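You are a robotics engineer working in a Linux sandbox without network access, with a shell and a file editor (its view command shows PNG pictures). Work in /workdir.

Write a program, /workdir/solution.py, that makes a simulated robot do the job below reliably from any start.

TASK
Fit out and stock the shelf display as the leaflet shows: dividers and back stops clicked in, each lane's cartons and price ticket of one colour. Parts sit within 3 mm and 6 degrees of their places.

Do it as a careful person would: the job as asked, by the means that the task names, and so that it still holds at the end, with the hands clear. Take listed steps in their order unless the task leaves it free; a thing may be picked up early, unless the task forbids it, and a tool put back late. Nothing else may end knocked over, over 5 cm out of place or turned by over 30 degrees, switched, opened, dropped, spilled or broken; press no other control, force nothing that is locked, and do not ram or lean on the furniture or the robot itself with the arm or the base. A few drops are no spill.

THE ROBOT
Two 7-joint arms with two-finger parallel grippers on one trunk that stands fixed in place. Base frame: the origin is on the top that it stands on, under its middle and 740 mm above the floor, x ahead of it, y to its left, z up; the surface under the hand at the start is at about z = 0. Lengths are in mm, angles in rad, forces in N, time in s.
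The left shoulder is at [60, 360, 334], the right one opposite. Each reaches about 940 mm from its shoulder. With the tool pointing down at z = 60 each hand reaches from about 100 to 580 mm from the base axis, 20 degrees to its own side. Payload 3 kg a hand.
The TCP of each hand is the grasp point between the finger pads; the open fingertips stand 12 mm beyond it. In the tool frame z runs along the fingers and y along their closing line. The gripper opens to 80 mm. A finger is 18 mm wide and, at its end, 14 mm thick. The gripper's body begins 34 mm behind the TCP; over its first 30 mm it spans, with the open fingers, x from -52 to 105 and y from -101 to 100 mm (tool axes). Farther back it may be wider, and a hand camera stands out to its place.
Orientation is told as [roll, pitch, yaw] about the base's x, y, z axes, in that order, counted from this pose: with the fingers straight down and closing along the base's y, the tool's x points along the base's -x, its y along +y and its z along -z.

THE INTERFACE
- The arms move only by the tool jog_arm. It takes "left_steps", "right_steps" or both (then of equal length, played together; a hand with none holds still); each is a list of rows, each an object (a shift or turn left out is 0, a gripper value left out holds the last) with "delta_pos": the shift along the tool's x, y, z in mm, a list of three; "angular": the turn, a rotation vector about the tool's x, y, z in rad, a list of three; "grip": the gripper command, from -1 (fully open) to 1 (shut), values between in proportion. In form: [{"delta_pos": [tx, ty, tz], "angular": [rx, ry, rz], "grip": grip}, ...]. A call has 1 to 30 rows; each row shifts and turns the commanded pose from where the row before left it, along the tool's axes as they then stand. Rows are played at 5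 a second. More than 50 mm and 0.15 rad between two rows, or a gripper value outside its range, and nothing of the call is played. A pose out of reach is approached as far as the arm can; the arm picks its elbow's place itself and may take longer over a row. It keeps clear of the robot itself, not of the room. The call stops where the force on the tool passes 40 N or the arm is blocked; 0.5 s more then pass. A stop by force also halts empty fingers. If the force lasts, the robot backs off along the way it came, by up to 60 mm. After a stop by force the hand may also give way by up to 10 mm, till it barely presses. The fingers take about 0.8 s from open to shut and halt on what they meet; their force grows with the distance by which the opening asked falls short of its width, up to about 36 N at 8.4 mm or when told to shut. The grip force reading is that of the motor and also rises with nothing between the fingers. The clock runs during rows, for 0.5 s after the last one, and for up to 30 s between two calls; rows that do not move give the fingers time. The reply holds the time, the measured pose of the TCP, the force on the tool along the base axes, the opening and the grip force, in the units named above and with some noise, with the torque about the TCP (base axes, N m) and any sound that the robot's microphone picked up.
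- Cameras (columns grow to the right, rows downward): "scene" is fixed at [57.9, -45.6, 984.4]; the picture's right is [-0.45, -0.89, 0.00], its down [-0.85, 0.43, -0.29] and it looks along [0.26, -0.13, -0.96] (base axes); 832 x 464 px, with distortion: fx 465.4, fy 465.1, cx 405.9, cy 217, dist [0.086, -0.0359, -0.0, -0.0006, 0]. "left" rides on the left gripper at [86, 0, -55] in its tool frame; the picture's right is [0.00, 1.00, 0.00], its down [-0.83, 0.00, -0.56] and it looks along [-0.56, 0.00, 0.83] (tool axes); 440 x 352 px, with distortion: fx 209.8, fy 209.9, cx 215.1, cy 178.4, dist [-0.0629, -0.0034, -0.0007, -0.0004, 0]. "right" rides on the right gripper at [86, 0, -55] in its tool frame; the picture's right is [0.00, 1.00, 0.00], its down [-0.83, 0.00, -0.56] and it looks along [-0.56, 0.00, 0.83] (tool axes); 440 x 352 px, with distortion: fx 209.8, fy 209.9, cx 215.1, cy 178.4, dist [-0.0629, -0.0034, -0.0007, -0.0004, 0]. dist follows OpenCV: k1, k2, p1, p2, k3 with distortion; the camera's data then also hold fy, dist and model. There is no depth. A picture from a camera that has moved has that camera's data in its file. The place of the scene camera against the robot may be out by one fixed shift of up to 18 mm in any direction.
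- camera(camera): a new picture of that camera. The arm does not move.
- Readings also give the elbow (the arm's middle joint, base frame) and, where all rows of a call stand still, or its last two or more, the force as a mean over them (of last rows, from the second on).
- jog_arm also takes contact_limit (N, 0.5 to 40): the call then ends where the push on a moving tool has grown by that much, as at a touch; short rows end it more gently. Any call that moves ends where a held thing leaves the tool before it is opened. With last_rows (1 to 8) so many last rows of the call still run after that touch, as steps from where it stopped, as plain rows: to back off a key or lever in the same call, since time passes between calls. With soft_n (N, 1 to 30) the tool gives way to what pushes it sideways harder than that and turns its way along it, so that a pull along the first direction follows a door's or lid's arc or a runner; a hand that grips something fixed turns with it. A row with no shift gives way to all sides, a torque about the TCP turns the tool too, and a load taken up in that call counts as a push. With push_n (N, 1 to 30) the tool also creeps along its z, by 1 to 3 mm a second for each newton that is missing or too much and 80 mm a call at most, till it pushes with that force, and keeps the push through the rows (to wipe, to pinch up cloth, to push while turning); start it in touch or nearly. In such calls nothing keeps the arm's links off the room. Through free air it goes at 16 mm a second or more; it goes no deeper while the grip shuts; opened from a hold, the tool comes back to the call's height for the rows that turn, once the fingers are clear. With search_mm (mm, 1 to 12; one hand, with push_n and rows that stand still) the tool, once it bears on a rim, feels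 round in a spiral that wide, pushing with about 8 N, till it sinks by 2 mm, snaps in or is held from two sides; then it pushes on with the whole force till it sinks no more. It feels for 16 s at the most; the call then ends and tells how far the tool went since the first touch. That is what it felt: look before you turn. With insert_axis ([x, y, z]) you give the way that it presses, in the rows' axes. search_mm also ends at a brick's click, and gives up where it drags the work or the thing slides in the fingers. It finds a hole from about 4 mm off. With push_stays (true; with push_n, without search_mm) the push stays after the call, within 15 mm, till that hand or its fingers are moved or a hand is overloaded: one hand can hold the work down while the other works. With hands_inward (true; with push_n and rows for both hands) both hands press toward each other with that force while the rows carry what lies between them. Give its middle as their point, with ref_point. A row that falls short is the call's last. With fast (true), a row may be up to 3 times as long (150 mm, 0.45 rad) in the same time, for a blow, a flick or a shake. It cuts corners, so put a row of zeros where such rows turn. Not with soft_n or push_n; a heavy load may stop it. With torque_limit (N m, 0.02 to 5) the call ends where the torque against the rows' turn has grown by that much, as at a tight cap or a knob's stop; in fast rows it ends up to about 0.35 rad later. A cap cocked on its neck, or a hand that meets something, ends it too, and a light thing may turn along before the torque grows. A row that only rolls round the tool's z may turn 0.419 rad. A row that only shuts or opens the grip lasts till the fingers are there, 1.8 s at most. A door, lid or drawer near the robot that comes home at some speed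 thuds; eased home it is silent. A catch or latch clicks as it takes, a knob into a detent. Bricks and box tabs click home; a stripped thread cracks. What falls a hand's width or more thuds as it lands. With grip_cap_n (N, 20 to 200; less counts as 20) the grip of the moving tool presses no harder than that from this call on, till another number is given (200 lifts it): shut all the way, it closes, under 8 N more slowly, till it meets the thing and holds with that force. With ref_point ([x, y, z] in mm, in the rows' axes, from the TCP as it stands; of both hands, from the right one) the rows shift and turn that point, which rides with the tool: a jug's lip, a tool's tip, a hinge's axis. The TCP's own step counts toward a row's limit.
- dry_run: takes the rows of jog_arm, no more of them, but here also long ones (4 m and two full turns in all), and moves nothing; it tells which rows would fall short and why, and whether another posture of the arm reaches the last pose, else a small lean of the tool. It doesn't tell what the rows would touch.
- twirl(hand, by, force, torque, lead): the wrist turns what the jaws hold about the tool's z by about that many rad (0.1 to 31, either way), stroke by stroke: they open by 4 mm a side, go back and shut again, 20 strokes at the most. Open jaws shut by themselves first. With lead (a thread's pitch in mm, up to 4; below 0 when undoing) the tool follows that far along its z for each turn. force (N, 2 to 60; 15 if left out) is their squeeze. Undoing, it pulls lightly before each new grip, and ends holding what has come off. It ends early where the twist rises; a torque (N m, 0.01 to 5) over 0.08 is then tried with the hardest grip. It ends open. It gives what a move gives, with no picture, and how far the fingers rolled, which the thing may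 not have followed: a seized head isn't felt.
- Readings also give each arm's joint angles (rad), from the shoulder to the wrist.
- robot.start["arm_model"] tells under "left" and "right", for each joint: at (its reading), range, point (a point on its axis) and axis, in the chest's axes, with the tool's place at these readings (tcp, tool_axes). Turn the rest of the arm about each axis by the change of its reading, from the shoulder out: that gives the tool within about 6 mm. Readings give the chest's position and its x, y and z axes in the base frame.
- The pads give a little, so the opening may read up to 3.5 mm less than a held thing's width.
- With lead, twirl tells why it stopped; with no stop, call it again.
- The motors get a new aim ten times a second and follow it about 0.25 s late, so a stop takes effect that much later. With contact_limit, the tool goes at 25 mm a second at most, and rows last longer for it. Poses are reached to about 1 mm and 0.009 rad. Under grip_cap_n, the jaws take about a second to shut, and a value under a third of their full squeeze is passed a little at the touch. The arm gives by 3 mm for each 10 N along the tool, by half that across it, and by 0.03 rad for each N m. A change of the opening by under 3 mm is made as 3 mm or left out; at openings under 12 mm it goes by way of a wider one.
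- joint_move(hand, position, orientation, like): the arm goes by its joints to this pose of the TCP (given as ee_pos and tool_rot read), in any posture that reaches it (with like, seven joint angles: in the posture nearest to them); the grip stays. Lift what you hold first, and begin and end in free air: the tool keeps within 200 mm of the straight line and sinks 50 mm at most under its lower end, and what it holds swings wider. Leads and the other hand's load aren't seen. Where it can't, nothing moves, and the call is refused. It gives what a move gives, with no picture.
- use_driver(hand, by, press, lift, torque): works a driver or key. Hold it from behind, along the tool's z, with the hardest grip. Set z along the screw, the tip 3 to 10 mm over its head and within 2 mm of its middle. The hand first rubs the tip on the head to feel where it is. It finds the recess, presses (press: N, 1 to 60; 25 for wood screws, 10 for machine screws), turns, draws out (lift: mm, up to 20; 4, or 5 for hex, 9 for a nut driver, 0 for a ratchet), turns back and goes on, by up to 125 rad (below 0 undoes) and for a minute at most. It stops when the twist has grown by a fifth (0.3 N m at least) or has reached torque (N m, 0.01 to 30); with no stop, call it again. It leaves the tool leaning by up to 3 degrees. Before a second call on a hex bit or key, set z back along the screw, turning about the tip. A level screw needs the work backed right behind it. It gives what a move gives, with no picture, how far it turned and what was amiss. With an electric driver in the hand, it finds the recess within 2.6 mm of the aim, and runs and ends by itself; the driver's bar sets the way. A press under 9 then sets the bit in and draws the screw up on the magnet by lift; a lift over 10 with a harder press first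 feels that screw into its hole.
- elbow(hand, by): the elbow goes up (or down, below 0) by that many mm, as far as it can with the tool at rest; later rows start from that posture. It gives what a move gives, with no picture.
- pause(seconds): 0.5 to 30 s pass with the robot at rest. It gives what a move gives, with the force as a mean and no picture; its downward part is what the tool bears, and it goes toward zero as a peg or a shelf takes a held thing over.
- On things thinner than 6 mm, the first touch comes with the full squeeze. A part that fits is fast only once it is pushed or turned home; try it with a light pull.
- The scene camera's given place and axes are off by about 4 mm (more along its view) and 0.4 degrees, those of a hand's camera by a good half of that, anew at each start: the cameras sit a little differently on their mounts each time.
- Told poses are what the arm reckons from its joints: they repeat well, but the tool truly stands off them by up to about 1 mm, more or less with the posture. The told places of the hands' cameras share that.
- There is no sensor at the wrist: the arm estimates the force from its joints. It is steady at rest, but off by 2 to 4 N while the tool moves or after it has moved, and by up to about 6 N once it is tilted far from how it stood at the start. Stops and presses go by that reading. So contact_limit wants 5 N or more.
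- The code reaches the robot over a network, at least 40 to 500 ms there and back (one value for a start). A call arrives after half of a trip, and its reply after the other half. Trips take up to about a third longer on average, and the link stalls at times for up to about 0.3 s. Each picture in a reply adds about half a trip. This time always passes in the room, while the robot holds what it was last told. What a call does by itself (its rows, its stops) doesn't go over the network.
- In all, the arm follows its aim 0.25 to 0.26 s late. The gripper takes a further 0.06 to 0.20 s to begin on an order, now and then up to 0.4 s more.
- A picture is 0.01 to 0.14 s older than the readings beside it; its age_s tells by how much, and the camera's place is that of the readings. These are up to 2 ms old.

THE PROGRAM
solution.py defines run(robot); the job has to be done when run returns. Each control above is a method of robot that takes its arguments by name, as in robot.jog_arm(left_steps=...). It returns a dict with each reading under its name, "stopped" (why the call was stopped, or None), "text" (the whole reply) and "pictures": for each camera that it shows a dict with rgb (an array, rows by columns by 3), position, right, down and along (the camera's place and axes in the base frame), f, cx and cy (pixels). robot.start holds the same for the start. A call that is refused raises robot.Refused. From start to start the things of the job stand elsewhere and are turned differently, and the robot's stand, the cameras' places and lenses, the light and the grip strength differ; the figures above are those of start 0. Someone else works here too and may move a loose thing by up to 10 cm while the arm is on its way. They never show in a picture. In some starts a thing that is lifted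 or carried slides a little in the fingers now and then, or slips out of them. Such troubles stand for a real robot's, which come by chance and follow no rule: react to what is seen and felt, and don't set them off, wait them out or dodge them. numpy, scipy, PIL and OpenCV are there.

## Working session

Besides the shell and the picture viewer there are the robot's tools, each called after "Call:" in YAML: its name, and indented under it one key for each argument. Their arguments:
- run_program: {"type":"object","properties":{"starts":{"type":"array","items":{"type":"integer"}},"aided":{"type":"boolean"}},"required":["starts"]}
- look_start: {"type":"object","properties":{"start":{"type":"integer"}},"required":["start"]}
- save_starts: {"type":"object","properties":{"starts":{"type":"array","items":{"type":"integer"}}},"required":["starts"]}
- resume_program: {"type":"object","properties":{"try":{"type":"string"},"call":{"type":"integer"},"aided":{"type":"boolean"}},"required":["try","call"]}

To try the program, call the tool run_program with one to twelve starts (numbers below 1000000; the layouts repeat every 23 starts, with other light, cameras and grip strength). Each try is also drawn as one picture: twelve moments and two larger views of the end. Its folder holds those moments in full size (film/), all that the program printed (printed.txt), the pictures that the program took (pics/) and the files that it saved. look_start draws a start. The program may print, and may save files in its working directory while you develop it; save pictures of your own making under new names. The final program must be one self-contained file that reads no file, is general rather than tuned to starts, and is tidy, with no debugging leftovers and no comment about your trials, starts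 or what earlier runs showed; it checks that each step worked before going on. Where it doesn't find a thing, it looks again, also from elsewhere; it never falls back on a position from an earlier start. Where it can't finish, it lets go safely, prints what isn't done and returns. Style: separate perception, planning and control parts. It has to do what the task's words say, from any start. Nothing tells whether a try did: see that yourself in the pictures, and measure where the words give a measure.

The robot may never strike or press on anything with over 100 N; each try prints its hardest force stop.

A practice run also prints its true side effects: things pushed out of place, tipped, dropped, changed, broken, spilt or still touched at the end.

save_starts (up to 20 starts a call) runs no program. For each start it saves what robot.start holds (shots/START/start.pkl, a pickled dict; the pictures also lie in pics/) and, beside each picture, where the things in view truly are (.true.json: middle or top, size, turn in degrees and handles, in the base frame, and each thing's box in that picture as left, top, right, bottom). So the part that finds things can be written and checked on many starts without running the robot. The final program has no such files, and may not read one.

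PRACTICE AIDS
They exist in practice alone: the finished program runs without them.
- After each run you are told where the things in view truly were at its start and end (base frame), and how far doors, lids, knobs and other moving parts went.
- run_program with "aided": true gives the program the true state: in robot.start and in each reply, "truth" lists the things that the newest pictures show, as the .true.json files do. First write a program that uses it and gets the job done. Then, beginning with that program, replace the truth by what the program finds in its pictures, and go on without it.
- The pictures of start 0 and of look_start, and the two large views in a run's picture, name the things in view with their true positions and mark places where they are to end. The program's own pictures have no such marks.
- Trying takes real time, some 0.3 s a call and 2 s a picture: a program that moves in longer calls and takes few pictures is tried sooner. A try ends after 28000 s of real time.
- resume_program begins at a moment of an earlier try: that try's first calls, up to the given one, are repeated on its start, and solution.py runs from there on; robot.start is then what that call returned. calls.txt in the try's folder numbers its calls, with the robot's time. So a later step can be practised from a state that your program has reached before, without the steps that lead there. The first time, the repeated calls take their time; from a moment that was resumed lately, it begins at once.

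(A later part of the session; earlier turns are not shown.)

```bash
cd /workdir; cat src/g_grasps.py; sed -n 1,110p src/g_tasks.py
```

```text
# =============================================================================
# PLANNING: grasps, and how a hand gets to a part or to its place
# =============================================================================

HEADROOM = 32.0  # how far a travelling hand or load stays above the parts
TAKING_PLAY, LEAST_PLAY = 2.5, 1.2  # between an open finger and a part: to take it, and at the very least
OUT_OF_REACH_COST = 20.0
TIP_ROOM = 0.7  # between the fingertips and what a flat part lies on
NUDGE = 1.2  # how far an opening finger may push a part in the next lane
# Ways up from a grasp: the heading from the line away from the shoulder, the length along it, and the tool's outward lean.
SLANTS = [(0, 0, 0), (0, 70, 0), (0, 60, -0.35), (0, 70, 0.35), (0, 100, -0.6), (0, 130, 0.6), (np.pi, 70, 0),
          *[(turn, length, lean) for length, lean in ((70, 0), (70, -0.4), (140, 0)) for turn in (1.3, -1.3)]]


@dataclass(eq=False)
class Grasp:
    """The tool's pose in a part's frame, the part's width there, and its `span` if it stands askew between the pads.

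    Only a firm grasp puts a part into its seat."""
    tool: np.ndarray
    width: float
    span: float
    cost: float
    firm: bool


def pinching_tool(tip, closing, along):
    return pose(np.array(tip) - FINGER_REACH * along, np.column_stack([np.cross(closing, along), closing, along]))


def pinches(kind, axis, width, tips, leans, cost=0.0, toward=-Z, skew=0.0, firm=True):
    """Grasps with the fingertips at these points, leaning about their closing line by some degrees from a direction.

    Those that leave the pads too little to hold, or bring the palm against the part, are left out."""
    found = []
    for tip, lean, closing in itertools.product(tips, np.radians(leans), (axis, -axis)):
        tool = pinching_tool(tip, closing, rot_of(lean * axis) @ toward)
        pads = [apply(tool, PAD_POINTS + side * (width / 2 - 0.5) * Y) for side in (-1, 1)]
        held = min((kind.boxes.distance(pad).min(1) < 0).sum() for pad in pads)
        if held >= 15 and PALM.at(tool).gap(kind.boxes) > 2:
            tool = pose(turn=rot_z(skew)) @ tool
            span = 2 * np.abs(kind.boxes.at(inverse(tool)).corners()[..., 1]).max() if skew else width
            found.append(Grasp(tool, width, span, cost + abs(lean) + 25 / held, firm))
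    return found


def both_ways(*values):
    return sorted({side * value for value in values for side in (-1, 1)}, key=abs)


def flat_pinches(kind, axis, width, spot, normal):
    """Grasps of a flat part's edges, for when it lies on either face."""
    depth = kind.size @ normal / 2 - TIP_ROOM
    return [grasp for side in (-1, 1) for grasp in
            pinches(kind, axis, width, [spot - side * depth * normal], [0], toward=-side * normal, firm=False)]


def divider_grasps(kind):
    leans = both_ways(0, 15, 30, 40)
    return (pinches(kind, X, 7, [(0, 9, 31)], leans) + pinches(kind, X, 7, [(0, 28, 33), (0, -14, 27)], leans, 0.6)
            + pinches(kind, X, 7, [(0, 58, 34), (0, -45, 20)], both_ways(0, 10, 25), 1.0, firm=False)
            + flat_pinches(kind, Z, 50, np.array([0, 55, 25]), X))


def stop_grasps(kind):
    return (pinches(kind, Y, 4, [(0, -15, 42)], both_ways(0, 15, 30, 45))
            + pinches(kind, Y, 4, [(x, -15, 46) for x in (-9, 0, 9)], both_ways(0, 15, 30), 0.8)
            + pinches(kind, X, 36, [(0, y, 50) for y in (-20, -15, -10)], both_ways(0, 20), 1.0, firm=False)
            + pinches(kind, X, 36, [(0, y, 3) for y in (-4, 4, 9)], both_ways(0, 15, 30), toward=-Y, firm=False)
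            + pinches(kind, X, 36, [(0, -9.3, 7.7)], [45], 1.0, toward=-Y, firm=False)
            + pinches(kind, X, 36, [(0, -2, 9)], (50, 30, 10, -10, -30), toward=Y, firm=False)
            + pinches(kind, Z, 6, [(x, 5, 3) for x in (-12.5, 12.5)], both_ways(0, 15, 30, 45), 0.8, toward=-Y, firm=False)
            + [grasp for side in (-1, 1) for axis, width, y, z in ((Z, 6, 7, 3), (Y, 4, -15, 48)) for grasp in
               pinches(kind, axis, width, [(6 * side, y, z)], both_ways(0, 15), toward=-side * X, firm=False)])


def fence_grasps(kind):
    leans = both_ways(0, 8, 15, 30, 45)
    return (pinches(kind, Y, 3, [(0, 0, 21), (0, 0, 27)], leans)
            + pinches(kind, Y, 3, [(x, 0, 25) for x in (-13, 13)], leans, 0.6)
            + pinches(kind, X, 44, [(0, 0, 24)], leans)
            + pinches(kind, X, 44, [(0, y, 30) for y in (-5, 0, 5)], leans, 0.4)
            + flat_pinches(kind, X, 44, np.array([0, 0, 10]), Y))


def carton_grasps(kind):
    leans = both_ways(0, 8, 15, 30, 45, 60)
    return (pinches(kind, X, 50, [(0, 0, 54)], leans) + pinches(kind, X, 50, [(0, 0, 61)], leans, 0.2)
            + pinches(kind, X, 50, [(0, 0, 67)], leans, 0.6) + pinches(kind, X, 50, [(0, 0, 72.7)], leans, 1.0)
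            + pinches(kind, X, 50, [(0, y, z) for y, z in ((-8, 68), (8, 68), (-9, 75), (9, 75))], leans, 1.2)
            + pinches(kind, Y, 34, [(0, 0, 62)], leans, 0.2) + pinches(kind, Y, 34, [(0, 0, 69)], leans, 0.8)
            + pinches(kind, Y, 34, [(x, 0, 64) for x in (-15, 15)], leans, 0.7))


def ticket_grasps(kind):
    leans = both_ways(0, 4, 8, 14, 22, 30, 40, 50, 58)
    return (pinches(kind, X, 48, [(0, 0, 16), (0, 0, 22)], leans)
            + pinches(kind, X, 48, [(0, y, z) for y in (-4, 4) for z in (17, 22)], leans, 0.5)
            + pinches(kind, Y, 3, [(0, 0, 16)], both_ways(0, 15, 30))
            + flat_pinches(kind, X, 48, np.array([0, 0, 6]), Y))


def clip_grasps(kind):
    return pinches(kind, Y, 10, [(0, 0, 1.5)], [0]) + pinches(kind, X, 26, [(0, 0, 1.5)], [0], 0.3)


GRASPS = {DIVIDER: divider_grasps(DIVIDER), STOP: stop_grasps(STOP), FENCE: fence_grasps(FENCE),
          CARTON: carton_grasps(CARTON), TICKET: ticket_grasps(TICKET),
          HEADER: pinches(HEADER, Y, 4, [(0, 0, 106)], both_ways(0, 15, 30)),
          **{kind: pinches(kind, Y, kind.size[1], [(0, 0, max(1.5, kind.size[2] - 14))], [0]) for kind, _ in BASE.handles},
          **{kind: clip_grasps(kind) for kind, _ in TRAY.handles}}


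def rough_grasps(kind, where, around, play=TAKING_PLAY):
    """Grasps that go by how a part happens to lie, some as deep as the fingers get; they free it from a tight spot."""
    def deepest(top, lean):
        along, fingers, depth = rot_of(np.radians(lean) * axis) @ toward, finger_boxes(width + 2 * play), 0.0
        for more in 13 / 2 ** np.arange(6):
            tool = pinching_tool(top + (depth + more) * toward + TIP_ROOM * down, axis, along)
            depth += more * (fingers.at(tool).gap(around) > 0)
        return depth

    down, around, found = -where[2, :3], around.at(inverse(where)), []
    around = around[around.distance(kind.middle) < kind.size.max() / 2 + 60]
    points = np.vstack([kind.skin[0], *kind.boxes.corners()]) - kind.middle
    for axis, width in zip(np.eye(3), kind.size):
        if width < FULL_OPENING - 10 and abs(axis @ down) < 0.85:
            toward = unit(down - (axis @ down) * axis)
            across = np.cross(axis, toward)
            for share, lean in itertools.product(both_ways(0, 0.3, 0.6, 0.9), both_ways(0, 12, 25, 40, 55)):
                aside = share * (points @ across).max()
                level = (points @ toward)[np.abs(points @ across - aside) < 9].min(initial=(points @ toward).max())
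                top = kind.middle + level * toward + aside * across
                tips = [top + depth * toward for depth in np.unique(np.minimum((7, 14, 26), deepest(top, lean))) if depth]
                found += pinches(kind, axis, width, tips, [lean], 1 + abs(share), toward, firm=False)
    return found + (skew_grasps(kind) if kind is CARTON and is_upright(where) else [])


@functools.cache
def skew_grasps(kind):
    """Grasps of a standing block that turn it square between the pads, or hold it by two opposite corners."""
    skews = [(X, 50, both_ways(0.17, 0.35)), (Y, 34, both_ways(0.17, 0.35, 0.52, 0.7, np.arctan2(50, 34)))]
    return [grasp for axis, width, turns in skews for skew in turns for lean in both_ways(15, 30, 45, 60)
            for depth in (0, 8) for grasp in
            pinches(kind, axis, width, [z * Z + depth * np.sign(lean) * np.cross(Z, axis) for z in (50, 58)], [lean],
                    2.5 + abs(skew), skew=skew, firm=False)]


def touches(part):
    """Grasps of no width, in which the shut fingers bear on a part's body: on its middle, or toward one of its ends."""
    body, found = part.boxes(), []
    halves = (body.axes[0] * body.half[0]).T
    top, length = halves[np.abs(body.axes[0][2]).argmax()], halves[body.half[0].argmax()]
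    for share, yaw, lean in itertools.product(both_ways(0, 0.7), np.arange(12) * np.pi / 6, both_ways(0, 0.3, 0.6, 0.9)):
        spot = body.middle[0] + np.sign(top[2]) * top + share * length
        tool = pose(spot, rot_z(yaw) @ rot_y(lean) @ TOOL_DOWN) @ pose((9 * np.sign(lean), 0, -FINGER_REACH))
        if hand_boxes(0).at(shifted(tool, 6 * Z)).gap(body) > 0.5:
            found.append(Grasp(inverse(part.pose) @ tool, 0, 0, abs(lean) + 2 * abs(share), False))
    return found


@dataclass
class Access:
    """How a hand gets down to a grasp: tool poses from over the `height` on, and postures for the first of them."""
    hand: str
    grasp: Grasp
    opening: float
    height: float
    tools: list
    joints: np.ndarray
    costs: np.ndarray

    @property
    def cost(self):
        return self.costs[0]


class Station:
    """A pose at which a part can be taken or left, with what stands round it.

    `rim` is the height of the socket or clip there, and `cost` that of the part's further way."""

    def __init__(self, place, part, where, cost=0.0, seat=None, rim=0.0):
        self.part, self.where, self.cost, self.seat, self.rim = part, where, cost, seat, rim
        self.board = place.board_under(apply(where, part.kind.middle))
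        self.on_board = inverse(place.boards[self.board]) @ where if self.board else None
        self.room = place.room()
        self.fine = self.room + place.things([part]) + FOOT_ROOM
        beside = [other for other in place.parts if other.seat and other.kind is part.kind and not part.kind.clicks]
        self.snug = (self.room + place.things([part] + beside) + FOOT_ROOM
                     + Boxes.joined(other.boxes() for other in beside).grown(-NUDGE * X))
        self.coarse = self.room + place.things([part], fine=False)
        self.spaces = {hand: Space(hand, self.coarse, PARKED) for hand in HANDS}
        self.failures = Counter(hand for hand, spot in place.out_of_reach if np.linalg.norm(spot - where[:3, 3]) < 20)
        self.play = LEAST_PLAY if self.board is BASE and where is part.pose and part in place.parts else TAKING_PLAY
        self.finger_room = functools.cache(self._finger_room)
        self.postures = functools.cache(self._postures)
        self.access = functools.cache(self._access)

    def rough_grasps(self, most=160):
        """A fair choice of the rough grasps for which the hand has room here."""
        found = [grasp for grasp in rough_grasps(self.part.kind, self.where, self.snug, self.play) if self.fits(grasp, True)]
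        return [found[k] for k in np.random.default_rng(0).permutation(len(found))[:most]]

    def fits(self, grasp, taking):
        return (grasp.firm or not self.seat) and self.finger_room(grasp)[0] >= grasp.span + 2 * self.play * taking

    def _finger_room(self, grasp):
        """The widest useful opening that fits there, and what the tightness costs."""
        tool = self.where @ grasp.tool
        palm_room = PALM.at(tool).gap(self.fine) if tool[2, 2] < -0.45 else 0
        if palm_room > 2:
            tool = tool if grasp.firm else shifted(tool, Z)
            for play, room in ((7, 1.5), (5, 1.5), (3.5, 1.5), (TAKING_PLAY, 1), (1.6, 0), (LEAST_PLAY, 0)):
                opening = min(grasp.span + 2 * play, FULL_OPENING)
                nudges = play == LEAST_PLAY
                if finger_boxes(opening).at(tool).gap(self.snug if nudges else self.fine) > room:
                    return opening, 1.0 / play + nudges + 1.5 * np.exp(-palm_room / 4)
        return 0.0, np.inf

    def _postures(self, hand, grasp):
        return self.spaces[hand].rated_postures([self.where @ grasp.tool], near_work=True)

    def least_cost(self, hand, grasp, taking):
        """A cost that the access with this hand and grasp will not fall below."""
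        if not self.fits(grasp, taking):
            return np.inf
        tightness = self.finger_room(grasp)[1]
        return tightness + self.postures(hand, grasp)[1].min(initial=np.inf) + OUT_OF_REACH_COST * self.failures[hand]

    def _ways_up(self, hand, grasp, opening):
        """Chains of tool poses: straight up, or else slanting off, as near the arm's own foot or at full stretch."""
        tool = self.where @ grasp.tool
        body = hand_boxes(opening) + self.part.kind.boxes.at(inverse(grasp.tool))
        outward = unit((tool[:3, 3] - SHOULDER[hand]) * (1, 1, 0))
        for (turn, length, lean), height in itertools.product(SLANTS, (TALLEST_PART, TALLEST_LOOSE)):
            top = moved(tool, np.concatenate([length * rot_z(turn) @ outward, lean * np.cross(Z, outward)]))
            top = shifted(top, (height + HEADROOM - body.at(top).corners()[..., 2].min()) * Z)
            lows = [[shifted(tool, low * Z)] for low in (35, 55, 85) if low < top[2, 3] - tool[2, 3]]
            detour = 0.003 * length + abs(lean) + 0.8 * (height < TALLEST_PART)
            yield height, [[tool, *low, top] for low in (lows if length else [[]])], detour

    def _is_free(self, tools, grasp, opening):
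        load = self.part.kind.boxes.at(inverse(grasp.tool))
        for tool in spaced(tools, 15)[1:]:
            aside = np.linalg.norm(tool[:2, 3] - tools[0][:2, 3]) > 1
            if (PALM.at(tool).gap(self.fine) < 2 + 3 * aside
                    or finger_boxes(opening).at(tool).gap(self.snug) < 4 * aside
                    or load.at(tool).gap(self.coarse if aside else self.room) < 1 + 5 * aside):
                return False
        return hand_boxes(opening).at(tools[-1]).gap(self.fine) > 15

    def _access(self, hand, grasp):
        opening, tightness = self.finger_room(grasp)
        start, least = self.postures(hand, grasp)
        found, extra = [], tightness + OUT_OF_REACH_COST * self.failures[hand]
        for height, chains, detour in self._ways_up(hand, grasp, opening):
            for tools in chains:
                joints, costs = self.spaces[hand].rated_postures(spaced(tools, 50), near_work=True, start=start[:30:2])
                if not len(joints):
                    break
                if self._is_free(tools, grasp, opening):
                    found.append(Access(hand, grasp, opening, height, tools[::-1], joints, costs + extra + detour))
                    break
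            if found and (found[-1].cost < least[0] + extra + 1.2 or len(found) > 2):
                break
        return min(found, key=lambda access: access.cost, default=None)


# =============================================================================
# PLANNING: what to do next
# =============================================================================

SHORT_DRAG, WIDEST_TURN = 43.0, 0.35  # a board stays well within 5 cm and 30 degrees of how it stood, if it can
WORTH_A_DRAG = 15.0
MOST_MOVES = 8  # of one part, before it is no longer moved just to get it into the open
FRICTION_LEVER = 0.71  # the mean lever of a plate's friction on the bench, as a share of half its diagonal
# The room that the palm needs round the base and round a ticket, and that which the base's cartons take from it.
ROOM_ROUND_BASE = Boxes.spanning((-202, 202, -25, 45, 84, 150), (-170, 170, -120, 120, 84, 150))
ROOM_ROUND_TICKET = Boxes.spanning((-103, 103, -25, 25, 0, 150))
STOCK = Boxes.spanning((-91, 91, -57, 15, 0, 150))


def next_carry(place, seats):
    """The next carry toward filling the seats: for the first seat that can be served, with the handiest part.

    What has fallen onto the base is taken off it first, even if its neighbours have to come out for that."""
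    for part in (part for part in place.riders(BASE) if not is_upright(part.pose)):
        beside = [other for other in place.parts if other.seat and other.kind is part.kind and not part.kind.clicks]
        if carry := carry_away(place, part) or clearing_carry(place, part, [part.middle()], carry_away, beside):
            return carry
    for seat in seats:
        best = None
        for part in place.candidates(seat):
            best = route(place, part, seat, best.cost if best else np.inf) or best
        if best:
            return best
    for seat in seats:
        for part in place.candidates(seat):
            points = [part.middle(), apply(place.base @ seat.pose, part.kind.middle)]
            if carry := clearing_carry(place, part, points, functools.partial(route, seat=seat)):
                return carry
    return None


def way_to_leave(place, hold):
    """A station and an access for a part as it is now held: its target if possible, else anywhere safe."""
    part, target, grasp = hold.part, hold.target, hold.true_grasp()

    def planned():
        where = place.boards[target.board] @ target.on_board if target.board else target.where
        return [Station(place, part, where @ like, 0.0, target.seat, target.rim) for like in part.kind.likenesses
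                if hold.tries < 4 and is_vacant(place, part, where)]

    def laid_down():
        poses = [pose(turn=rot_z(yaw) @ TOOL_DOWN) @ hold.pose for yaw in np.arange(8) * np.pi / 4]
        return [Station(place, part, shifted(where, (*spot, -part.kind.boxes.at(where).corners()[..., 2].min())))
                for spot in bench_spots(place, part, 3) for where in poses]

    def trial(station):
        _, (access,) = yield from accesses(station.cost, [(station, hold.hand, grasp, False)])
        yield station, access

    for stations in (planned, lambda: resting_stations(place, part) if hold.tries < 7 else [], laid_down):
        found = cheapest(map(trial, stations()), OUT_OF_REACH_COST)
        if found:
            return found
    return None


def carry_away(place, part, points=()):
    """A carry that puts a part down in the open as it is, well away from these points; a thin one goes into a clip."""
    source, clips = Station(place, part, part.pose), clip_stations(place, part) if is_upright(part.pose) else []
    spots = clips + bench_stations(place, part, part.pose, 4, points, UNSTEADY_COST * bool(clips))
    return (best_carry(place, source, spots, 8.0) or best_carry(place, source, spots, more=source.rough_grasps())
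            if part.moves < MOST_MOVES else None)


def rescue(place, seats):
    """A carry that gets a needed part out of a spot from which it has no way to its seat."""
    needed = (part for seat in seats for part in place.candidates(seat)
              if any(best_access(end, False) for end in seat_stations(place, part, seat)))
    for part in dict.fromkeys(needed):
        for plan in (functools.partial(carry_away, points=[part.middle()]), raking):
            if carry := plan(place, part) or clearing_carry(place, part, [part.middle()], plan):
                return carry
    return None


def raking(place, part):
    """A carry that draws a lying part along, with the fingertips on its top, to where it can be gripped."""
    def room_on_the_way(body, end):
        return Boxes.joined(body.at(shifted(where, Z)) for where in spaced([part.pose, end], 10)).gap(around)

    def trial(end, hand, touch):
        yield touch.cost + end.cost + 2 * USUAL_COST
        yield touch.cost + end.cost + USUAL_COST + float(source.least_cost(hand, touch, True))
        if room_on_the_way(hand_boxes(0).at(touch.tool), end.where) > 2.5:
            yield from direct_trial(source, end, hand, touch, False)

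    source, around, ends = Station(place, part, part.pose), place.room()[1:] + place.things([part]) + FOOT_ROOM, []
    room = min(room_on_the_way(part.kind.boxes, part.pose), 3.0) - 2.0
    more = rough_grasps(part.kind, part.kind.rest_of(part.pose), place.room()[:1])
    for heading in np.arange(16) * np.pi / 8 if part.moves < MOST_MOVES and not is_upright(part.pose) else ():
        for length in (30, 60, 90, 130):
            end = shifted(part.pose, length * rot_z(heading) @ X)
            if room_on_the_way(part.kind.boxes, end) < room or apply(end, part.kind.middle)[0] < BENCH_FRONT + 70:
                break
            if access := best_access(Station(place, part, place.settled(part.kind, end)), True, 7.0, more):
                ends.append(Station(place, part, end, float(access.cost) + length / 100))
    return cheapest(itertools.starmap(trial, itertools.product(ends, HANDS, touches(part))))


def clearing_carry(place, part, points, plan, seated=()):
    """A carry that takes a loose part, or one of `seated`, away from these points, so that there is a plan for a part."""
    def distance(other):
        return min(np.linalg.norm(other.middle() - point) for point in points)
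```

```bash
cd /workdir; sed -n 136,335p src/c_edges.py; cat dev/load.py
```

```text
        """Sets the camera on its tool, and notes how far it sees before the robot is in its way."""
        self.camera = self.tool @ mount
        shapes = list(finger_boxes(self.opening).grown(0.7).at(self.tool).corners())
        circle = rot_z(np.arange(12) * np.pi / 6)[:, :, 0]
        for hand in HANDS:
            beyond = SPHERE_LINK < (HAND_LINK - 1 if hand == self.hand else HAND_LINK + 1)
            for middle, radius in zip(sphere_places(hand, self.joints[hand])[beyond], SPHERES[beyond, 3]):
                across = np.linalg.svd((middle - self.eye)[None])[2][[1, 2, 0]]
                shapes.append(middle + 1.1 * radius * circle @ across)
        self.depth[:] = np.inf
        for distance, shape in sorted(((np.linalg.norm(s.mean(0) - self.eye), s) for s in shapes), key=lambda e: -e[0]):
            if ((shape - self.eye) @ self.camera[:3, 2]).min() > 5:
                self.paint(self.depth, shape, distance)
        self.depth[int(self.centre[1] + PALM_SLOPE * self.focal[1]):] = 0

    def without(self, boxes):
        """The same view with these boxes blanked out."""
        blanked = copy.copy(self)
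        blanked.depth = self.depth.copy()
        for outline in boxes.corners():
            if ((outline - self.eye) @ self.camera[:3, 2]).min() > 5:
                self.paint(blanked.depth, outline, 0.0)
        return blanked

    def shows(self, points, others=None, border=3):
        """Which points lie in the picture, hidden neither by the robot nor by the other boxes."""
        pixels = self.pixels(points)
        seen = ((pixels > border) & (pixels < np.array(self.rgb.shape[1::-1]) - 1 - border)).all(-1)
        seen &= (points - self.eye) @ self.camera[:3, 2] > 15
        column, row = np.round(pixels[seen]).astype(int).T
        seen[seen] = np.linalg.norm(points[seen] - self.eye, axis=-1) < self.depth[row, column]
        if others is not None:
            seen[seen] = ~others.blocks(self.eye, points[seen])
        return seen

    def share(self, colour):
        """For each pixel how well it fits a colour, once the picture is balanced on the bench's wood."""
        if self._tints is None:
            log = np.log(self.smooth + 6)
            tint, light = log[..., ::2] - log[..., 1:2], self.smooth[..., 1]
            some, wood = tint[::3, ::3], WOOD
            for _ in range(3):
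                near = np.linalg.norm(some - wood, axis=-1) < 0.15
                wood = (some[near].sum(0) + 300 * WOOD) / (near.sum() + 300)
            tint = tint + (WOOD - wood).astype(np.float32)
            self._tints = tint[..., 0], tint[..., 1], light / np.median(np.append(light[::3, ::3][near], 90))
        if colour not in self._shares:
            self._shares[colour] = COLOURS[colour](*self._tints).astype(np.float32)
        return self._shares[colour]

    def votes(self, colour):
        """For each pixel: 1 for the colour and for print within it, -1 for the bench, little for the rest."""
        if colour not in self._votes:
            share, wood = cv2.morphologyEx(self.share(colour), cv2.MORPH_CLOSE, np.ones((5, 5))), self.share("wood")
            outlines, _ = cv2.findContours((share > 0.5).astype(np.uint8), cv2.RETR_EXTERNAL, cv2.CHAIN_APPROX_SIMPLE)
            share = np.maximum(share, cv2.drawContours(np.zeros_like(share), outlines, -1, 1.0, -1) * (1 - wood))
            self._votes[colour] = share - (1 - share) * (0.25 + 0.75 * wood)
        return self._votes[colour] * np.isinf(self.depth)

    def share_at(self, colour, points):
        return sampled(self.share(colour), self.pixels(points))


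def sampled(image, pixels, how=cv2.INTER_LINEAR):
    grid = np.asarray(pixels, np.float32).reshape(-1, pixels.shape[-2], 2)
    found = cv2.remap(image, grid[..., 0], grid[..., 1], how, borderMode=cv2.BORDER_REPLICATE)
    return found.reshape(pixels.shape[:-1] + image.shape[2:])


class Traces:
    """How strongly a picture shows an edge across each visible point of a model, at each offset in pixels."""

    def __init__(self, view, edges, others=None, reach=6.0):
        to_eye = unit(view.eye - edges.point)
        facing = np.stack([(edges.first * to_eye).sum(1), (edges.second * to_eye).sum(1)], 1)
        is_printed = (edges.first * edges.second).sum(1) < -0.99
        outline = (facing.max(1) > np.where(is_printed, 0.3, 0.03)) & (facing.min(1) < 0)
        upward = np.stack([edges.first[:, 2], edges.second[:, 2]], 1)
        crease = edges.crease & (facing.min(1) >= 0) & (upward.max(1) > 0.45)
        self.index = np.nonzero(outline | crease)[0]
        self.index = self.index[view.shows(edges.point[self.index], others)]
        edges, crease = edges[self.index], crease[self.index]
        first_shown = np.where(crease, upward[self.index].argmax(1), facing[self.index].argmax(1))[:, None] == 0
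        self.view, self.point = view, edges.point
        self.offsets = np.arange(-reach, reach + 1e-6, PROFILE_STEP)
        self.pixel = view.pixels(edges.point)
        along = unit(view.pixels(edges.point + 0.3 * edges.along) - self.pixel)
        self.across = along[:, ::-1] * [1, -1]
        if not len(edges):
            self.strength = self.slope = np.zeros((0, len(self.offsets)))
            return
        shown = np.where(first_shown, edges.first, edges.second)
        other = np.where(first_shown, edges.second, edges.first)
        inward = unit(shown * (shown * other).sum(1, keepdims=True) - other)
        side = ((view.pixels(edges.point + 0.3 * inward) - self.pixel) * self.across).sum(1)
        self.across *= np.where(side > 0, -1.0, 1.0)[:, None]

        wide = np.arange(-reach - 1.5, reach + 1.5 + 1e-6, PROFILE_STEP)
        line = self.pixel[:, None] + wide[None, :, None] * self.across[:, None]
        profile = sum(sampled(view.smooth, line + k * along[:, None], cv2.INTER_CUBIC) for k in (-1.2, 0, 1.2)) / 3
        self.slope = np.linalg.norm(profile[:, 4:-2] - profile[:, 2:-4], axis=-1)
        contrast = self.slope / (np.linalg.norm(profile[:, 3:-3], axis=-1) + 40)
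        log = np.log(np.maximum(profile, 0) + 12)
        agrees = ((log[:, :-6] - log[:, 6:]) * edges.cue[:, None, :3]).sum(-1)
        same_hue = crease & (np.abs(edges.cue[:, :3].sum(1)) < 0.1)
        gate = np.clip(agrees / 0.14, np.maximum(0.5 * same_hue, edges.cue[:, 3])[:, None], 1)
        self.strength = gate * contrast ** 2 / (contrast ** 2 + 0.05 ** 2)

    def __len__(self):
        return len(self.index)

    def nearest(self, spread):
        """Offset and strength of the best edge near each point."""
        slope, rows = self.slope, np.arange(len(self))
        peak = np.zeros(slope.shape, bool)
        peak[:, 1:-1] = (slope[:, 1:-1] >= slope[:, :-2]) & (slope[:, 1:-1] > slope[:, 2:])
        merit = peak * self.strength * np.sqrt(slope) * np.exp(-0.5 * (self.offsets / spread) ** 2)
        k = np.clip(merit.argmax(1), 1, slope.shape[1] - 2)
        low, middle, high = slope[rows, k - 1], slope[rows, k], slope[rows, k + 1]
        nudge = np.clip(0.5 * (low - high) / np.minimum(low - 2 * middle + high, -1e-6), -0.5, 0.5)
        return self.offsets[k] + nudge * PROFILE_STEP, self.strength[rows, k] * peak[rows, k]

    def merit(self, offsets):
        """The summed strength for each row of offsets."""
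        blurred = cv2.GaussianBlur(self.strength, (7, 1), 1.5) if len(self) else self.strength
        column = np.clip(np.round((offsets - self.offsets[0]) / PROFILE_STEP).astype(int) + 1, 0, len(self.offsets) + 1)
        return np.pad(blurred, ((0, 0), (1, 1)))[np.arange(len(self)), column].sum(-1)

    def matched(self, tolerance=1.0):
        offset, strength = self.nearest(tolerance)
        return strength * np.exp(-0.5 * (offset / tolerance) ** 2)

    def sensitivity(self, pivot):
        """Pixels across the edge for each mm of shift and each rad of turn about the pivot: shape (points, 6)."""
        shift = np.stack([((self.view.pixels(self.point + 0.1 * axis) - self.pixel) * self.across).sum(1) / 0.1
                          for axis in np.eye(3)], 1)
        return np.hstack([shift, np.cross(self.point - pivot, shift)])


def robust_weights(offset, strength, spread):
    return strength / (1 + (offset / (0.6 * spread)) ** 2) ** 2


def moved(where, change, pivot=None):
    """The pose after a shift and a turn (six numbers, base axes) about a pivot."""
    pivot = where[:3, 3] if pivot is None else pivot
    return pose(pivot + change[:3]) @ pose(turn=rot_of(change[3:])) @ pose(-pivot) @ where


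FLAT_MOVES = np.eye(6)[[0, 1, 5]]
LEVEL_MOVES = np.eye(6)[[0, 1, 5, 2]]
ALL_MOVES = np.eye(6)[[0, 1, 5, 2, 3, 4]]


@dataclass
class Fit:
    """A fitted pose, the share of the model's edges that the pictures bear out, and how many were in view."""
    pose: np.ndarray
    match: float
    seen: int

    def beats(self, other, lead):
        """Whether it matches better by this lead, and not merely by hiding edges."""
        return self.seen >= ENOUGH_EDGES and self.match * min(self.seen / max(other.seen, 1), 1) >= other.match + lead


def fit(edges, body, guess, views, doubt, moves=FLAT_MOVES, others=Boxes(), pivot=None):
    """Moves a model till its edges lie on the pictures'; `doubt` is how far the guess may be off along each move."""
    doubt, amount = np.array(doubt, float), np.zeros(len(moves))
    pivot = apply(guess, edges.point.mean(0)) if pivot is None else pivot
    views = [view for view in views if view.shows(apply(guess, edges.point[::7])).any()]

    def traced(reach):
        where = moved(guess, amount @ moves, pivot)
        placed, blocking = edges.at(where), others + body.at(where)
        for view in views:
            traces = Traces(view, placed, blocking, reach(view))
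            yield traces, traces.sensitivity(pivot + (amount @ moves)[:3]) @ moves.T

    if not views:
        return Fit(guess, 0.0, 0)
    found = list(traced(lambda view: np.ceil(3 + 1.5 * doubt[0] * view.focal[0] / np.linalg.norm(pivot - view.eye))))
    slopes = np.vstack([slope for _, slope in found] + [np.zeros(len(moves))])
    steps = np.clip(np.ceil(doubt * np.percentile(np.abs(slopes), 80, axis=0) / 1.5), 1, 9).astype(int)
    trials = grid_of(*[np.linspace(-1, 1, 2 * n + 1) if k < 3 else [0.0] for k, n in enumerate(steps)])
    merit = sum(traces.merit((trials * doubt) @ slope.T) for traces, slope in found)
    amount = trials[(merit * (1 - 0.06 * (trials ** 2).sum(1))).argmax()] * doubt
    for spread in (2.5, 1.8, 1.2, 1.0):
        square, pull = np.diag(4 / doubt ** 2), -4 * amount / doubt ** 2
        for traces, slope in traced(lambda view: 5):
            offset, strength = traces.nearest(spread)
            weight = robust_weights(offset, strength, spread)
            square, pull = square + slope.T @ (slope * weight[:, None]), pull + slope.T @ (weight * offset)
        amount += np.linalg.solve(square, pull)
    matched = np.concatenate([traces.matched() for traces, _ in traced(lambda view: 3)])
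    return Fit(moved(guess, amount @ moves, pivot), matched.sum() / max(len(matched), 10), len(matched))
import glob,pickle,sys,time,json
_src=''.join(open(f).read() for f in sorted(glob.glob('/workdir/src/*.py')))
open('/tmp/_all.py','w').write(_src)
exec(compile(_src,'/tmp/_all.py','exec'))
np.set_printoptions(precision=2,suppress=True,linewidth=170)
def rundir(run): return glob.glob(f'/workdir/runs/{run:03d}_*')[0] if isinstance(run,int) else f'/workdir/runs/{run[0]:03d}_start{run[1]}'
def log(run): return pickle.load(open(rundir(run)+'/log.pkl','rb'))
def startof(run): return int(rundir(run).split('start')[-1].split('_')[0])
def shots(run):
    S=pickle.load(open(rundir(run)+'/shots.pkl','rb'))
    for s in S:
        if s['rgb'].ndim<3: s['rgb']=cv2.imdecode(s['rgb'],1)
    return S
def start(s): return pickle.load(open(f'/workdir/shots/{s}/start.pkl','rb'))
def toolof(rd,h): return pose(rd[h+'_ee_pos'],Rotation.from_euler('xyz',rd[h+'_tool_rot']).as_matrix()@TOOL_DOWN)
class _R: pass
def rigof(st):
    r=_R(); r.start=st; return Rig(r)
def viewsof(run,calib=True,S=None,ncal=10):
    S=shots(run) if S is None else S
    if isinstance(run,int) and run<10: g=rigof(start(startof(run)))
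    else: g=rigof({**S[0]['read'],'pictures':{'left':S[0],'right':S[1]}})
    V=[]
    for s in S:
        if s['cam']=='scene': continue
        g.reply=s['read']; v=g.view(s['cam'],s); v.truth=s['truth']; v.tag=s.get('tag'); v.call=s.get('call'); V.append(v)
    if calib:
        for h in HANDS:
            W=[v for v in V[:ncal] if v.hand==h and v.opening>60]
            if W: g.mount[h]=rough_mount(W[0],g.told_mount[h])
        g.mount=calibrate([v for v in V[:ncal] if v.opening>60],g.mount,[])
        for v in V: v.mount_at(g.mount[v.hand])
    return g,V
def save(ims,cols,name='/tmp/v.png'):
    ims=list(ims)
    H=max(i.shape[0] for i in ims);W=max(i.shape[1] for i in ims)
    ims=[np.pad(i,((0,H-i.shape[0]),(0,W-i.shape[1]),(0,0))) for i in ims]
    while len(ims)%cols: ims.append(np.zeros_like(ims[0]))
    cv2.imwrite(name,np.vstack([np.hstack(ims[i:i+cols]) for i in range(0,len(ims),cols)])[:,:,::-1])
def draw(v,trs=(),sc=3,crop=None,gain=1.3,text=None):
    im=cv2.resize((np.clip(v.rgb/255*gain,0,1)**.8*255).astype(np.uint8),None,fx=sc,fy=sc,interpolation=cv2.INTER_CUBIC)
    for t in trs:
        for p,m in zip(t.pixel,t.matched()):
            cv2.circle(im,tuple(np.round(((p+.5)*sc-.5)*16).astype(int)),16 if sc>1.5 else 8,(0,255,0) if m>.4 else (255,0,0),-1,cv2.LINE_AA,4)
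    if crop: im=im[int(max(crop[2],0)*sc):int(crop[3]*sc),int(max(crop[0],0)*sc):int(crop[1]*sc)]
    im=np.ascontiguousarray(im[::-1,::-1])
    if text is not None: cv2.putText(im,str(text),(4,16),0,.5,(255,255,0),1,cv2.LINE_AA)
    return im
def P(T): return None if T is None else np.array([*T[:3,3],np.degrees(yaw_of(T)),np.degrees(np.arccos(min(T[2,2],1)))]).round(1)
def D(T): return np.array([*T[:3,3],*np.degrees(rotvec_of(T[:3,:3]))]).round(2)
def layout(n):
    d=pickle.load(open(f'/workdir/dev/lay/{n}.pkl','rb')); W=Workplace(); K={k.name:k for k in (DIVIDER,STOP,FENCE,CARTON,TICKET,HEADER)}
    W.__dict__.update(_boards(d)); W.parts=[Part(K[k],c,T) for k,c,T in d['parts']]; return W
def _boards(d):
    d=dict(d); B={b.name:b for b in (BASE,RACK,TRAY)}
    if 'boards' in d:
        for k in ('boards','homes'): d[k]={B[n]:T for n,T in d[k].items()}
    else:
        d['boards']={b:d.pop(n) for n,b in B.items()}; d['homes']=dict(d['boards']); d.pop('base_home',None)
    return d
def filled(W,seats):
    for seat in seats:
        W=W.without(W.candidates(seat)[:1]); W.parts.append(Part(seat.kind,seat.colour(W.lanes),W.base@seat.pose,seat))
    return W
KINDS={k.name:k for k in (DIVIDER,STOP,FENCE,CARTON,TICKET,HEADER)}
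def states(run): return pickle.load(open(rundir(run)+'/states.pkl','rb'))
def placeof(state):
    W=Workplace(); d=_boards(state['place'])
    for key in('parts','lost'): d[key]=[Part(KINDS[k],c,T,None if s is None else SEATS[s]) for k,c,T,s in d[key]]
    W.__dict__.update(d); return W
class Run:
    """lazy views of a traced run, by call number"""
    def __init__(s,run):
        s.S=pickle.load(open(rundir(run)+'/shots.pkl','rb')); s.st=states(run); s.by={x['call']:x for x in s.S[2:]}
        a=[dict(x,rgb=cv2.imdecode(x['rgb'],1)) for x in s.S[:2]]
        s.rig=rigof({**a[0]['read'],'pictures':{'left':a[0],'right':a[1]}}); s.rig.mount=s.st[min(s.st)]['mount']; s.first=a
        s.trace=open(rundir(run)+'/trace.txt').read().split('\n')
    def view(s,call):
        x=s.by[call]; s.rig.reply=x['read']; v=s.rig.view(x['cam'],dict(x,rgb=cv2.imdecode(x['rgb'],1))); v.truth=x['truth']; v.call=call; return v
    def calls(s,a,b): return [c for c in s.by if a<=c<=b]
    def place(s,call): return placeof(s.st[max(k for k in s.st if k<=call)])
def truepose(t,kind): return pose(np.array(t['centre'])-kind.middle,rot_z(np.radians(t['yaw'])))
def overlay(v,part,where,others=Boxes(),**k):
    return draw(v,[Traces(v,part.edges.at(where),others+part.kind.boxes.at(where),3)],**k)
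TN={'divider':'divider','back stop':'stop','fence':'fence','carton':'carton','ticket':'ticket','header':'header'}
def case(name):
    d=pickle.load(open(f'/workdir/dev/cases/{name}.pkl','rb'))
    a=[dict(x,rgb=cv2.imdecode(x['rgb'],1)) for x in d['first']]
    rig=rigof({**a[0]['read'],'pictures':{'left':a[0],'right':a[1]}}); rig.mount=d['state']['mount']; V=[]
    for x in d['shots']:
        rig.reply=x['read']; v=rig.view(x['cam'],dict(x,rgb=cv2.imdecode(x['rgb'],1))); v.call=x['call']; V.append(v)
    W=placeof(d['state']); odd=[]
    for t in d['truth'].values():
        ks=[k for k,v in TN.items() if v in t['name']]
        if ks and t['centre'][2]<130 and min([np.linalg.norm(p.middle()-t['centre']) for p in W.parts if p.kind.name==ks[0]] or [999])>6: odd.append((KINDS[ks[0]],np.array(t['centre']),t['tilt'],t['yaw']))
    return W,V,d['point'],odd,list(d['truth'].values())
def cropat(v,pt,r=45,sc=3,trs=(),text=None):
    c=np.clip(v.pixels(np.array(pt,float)),r,np.array(v.rgb.shape[1::-1])-r).astype(int)
    return draw(v,trs,sc=sc,crop=(c[0]-r,c[0]+r,c[1]-r,c[1]+r),text=text)
```

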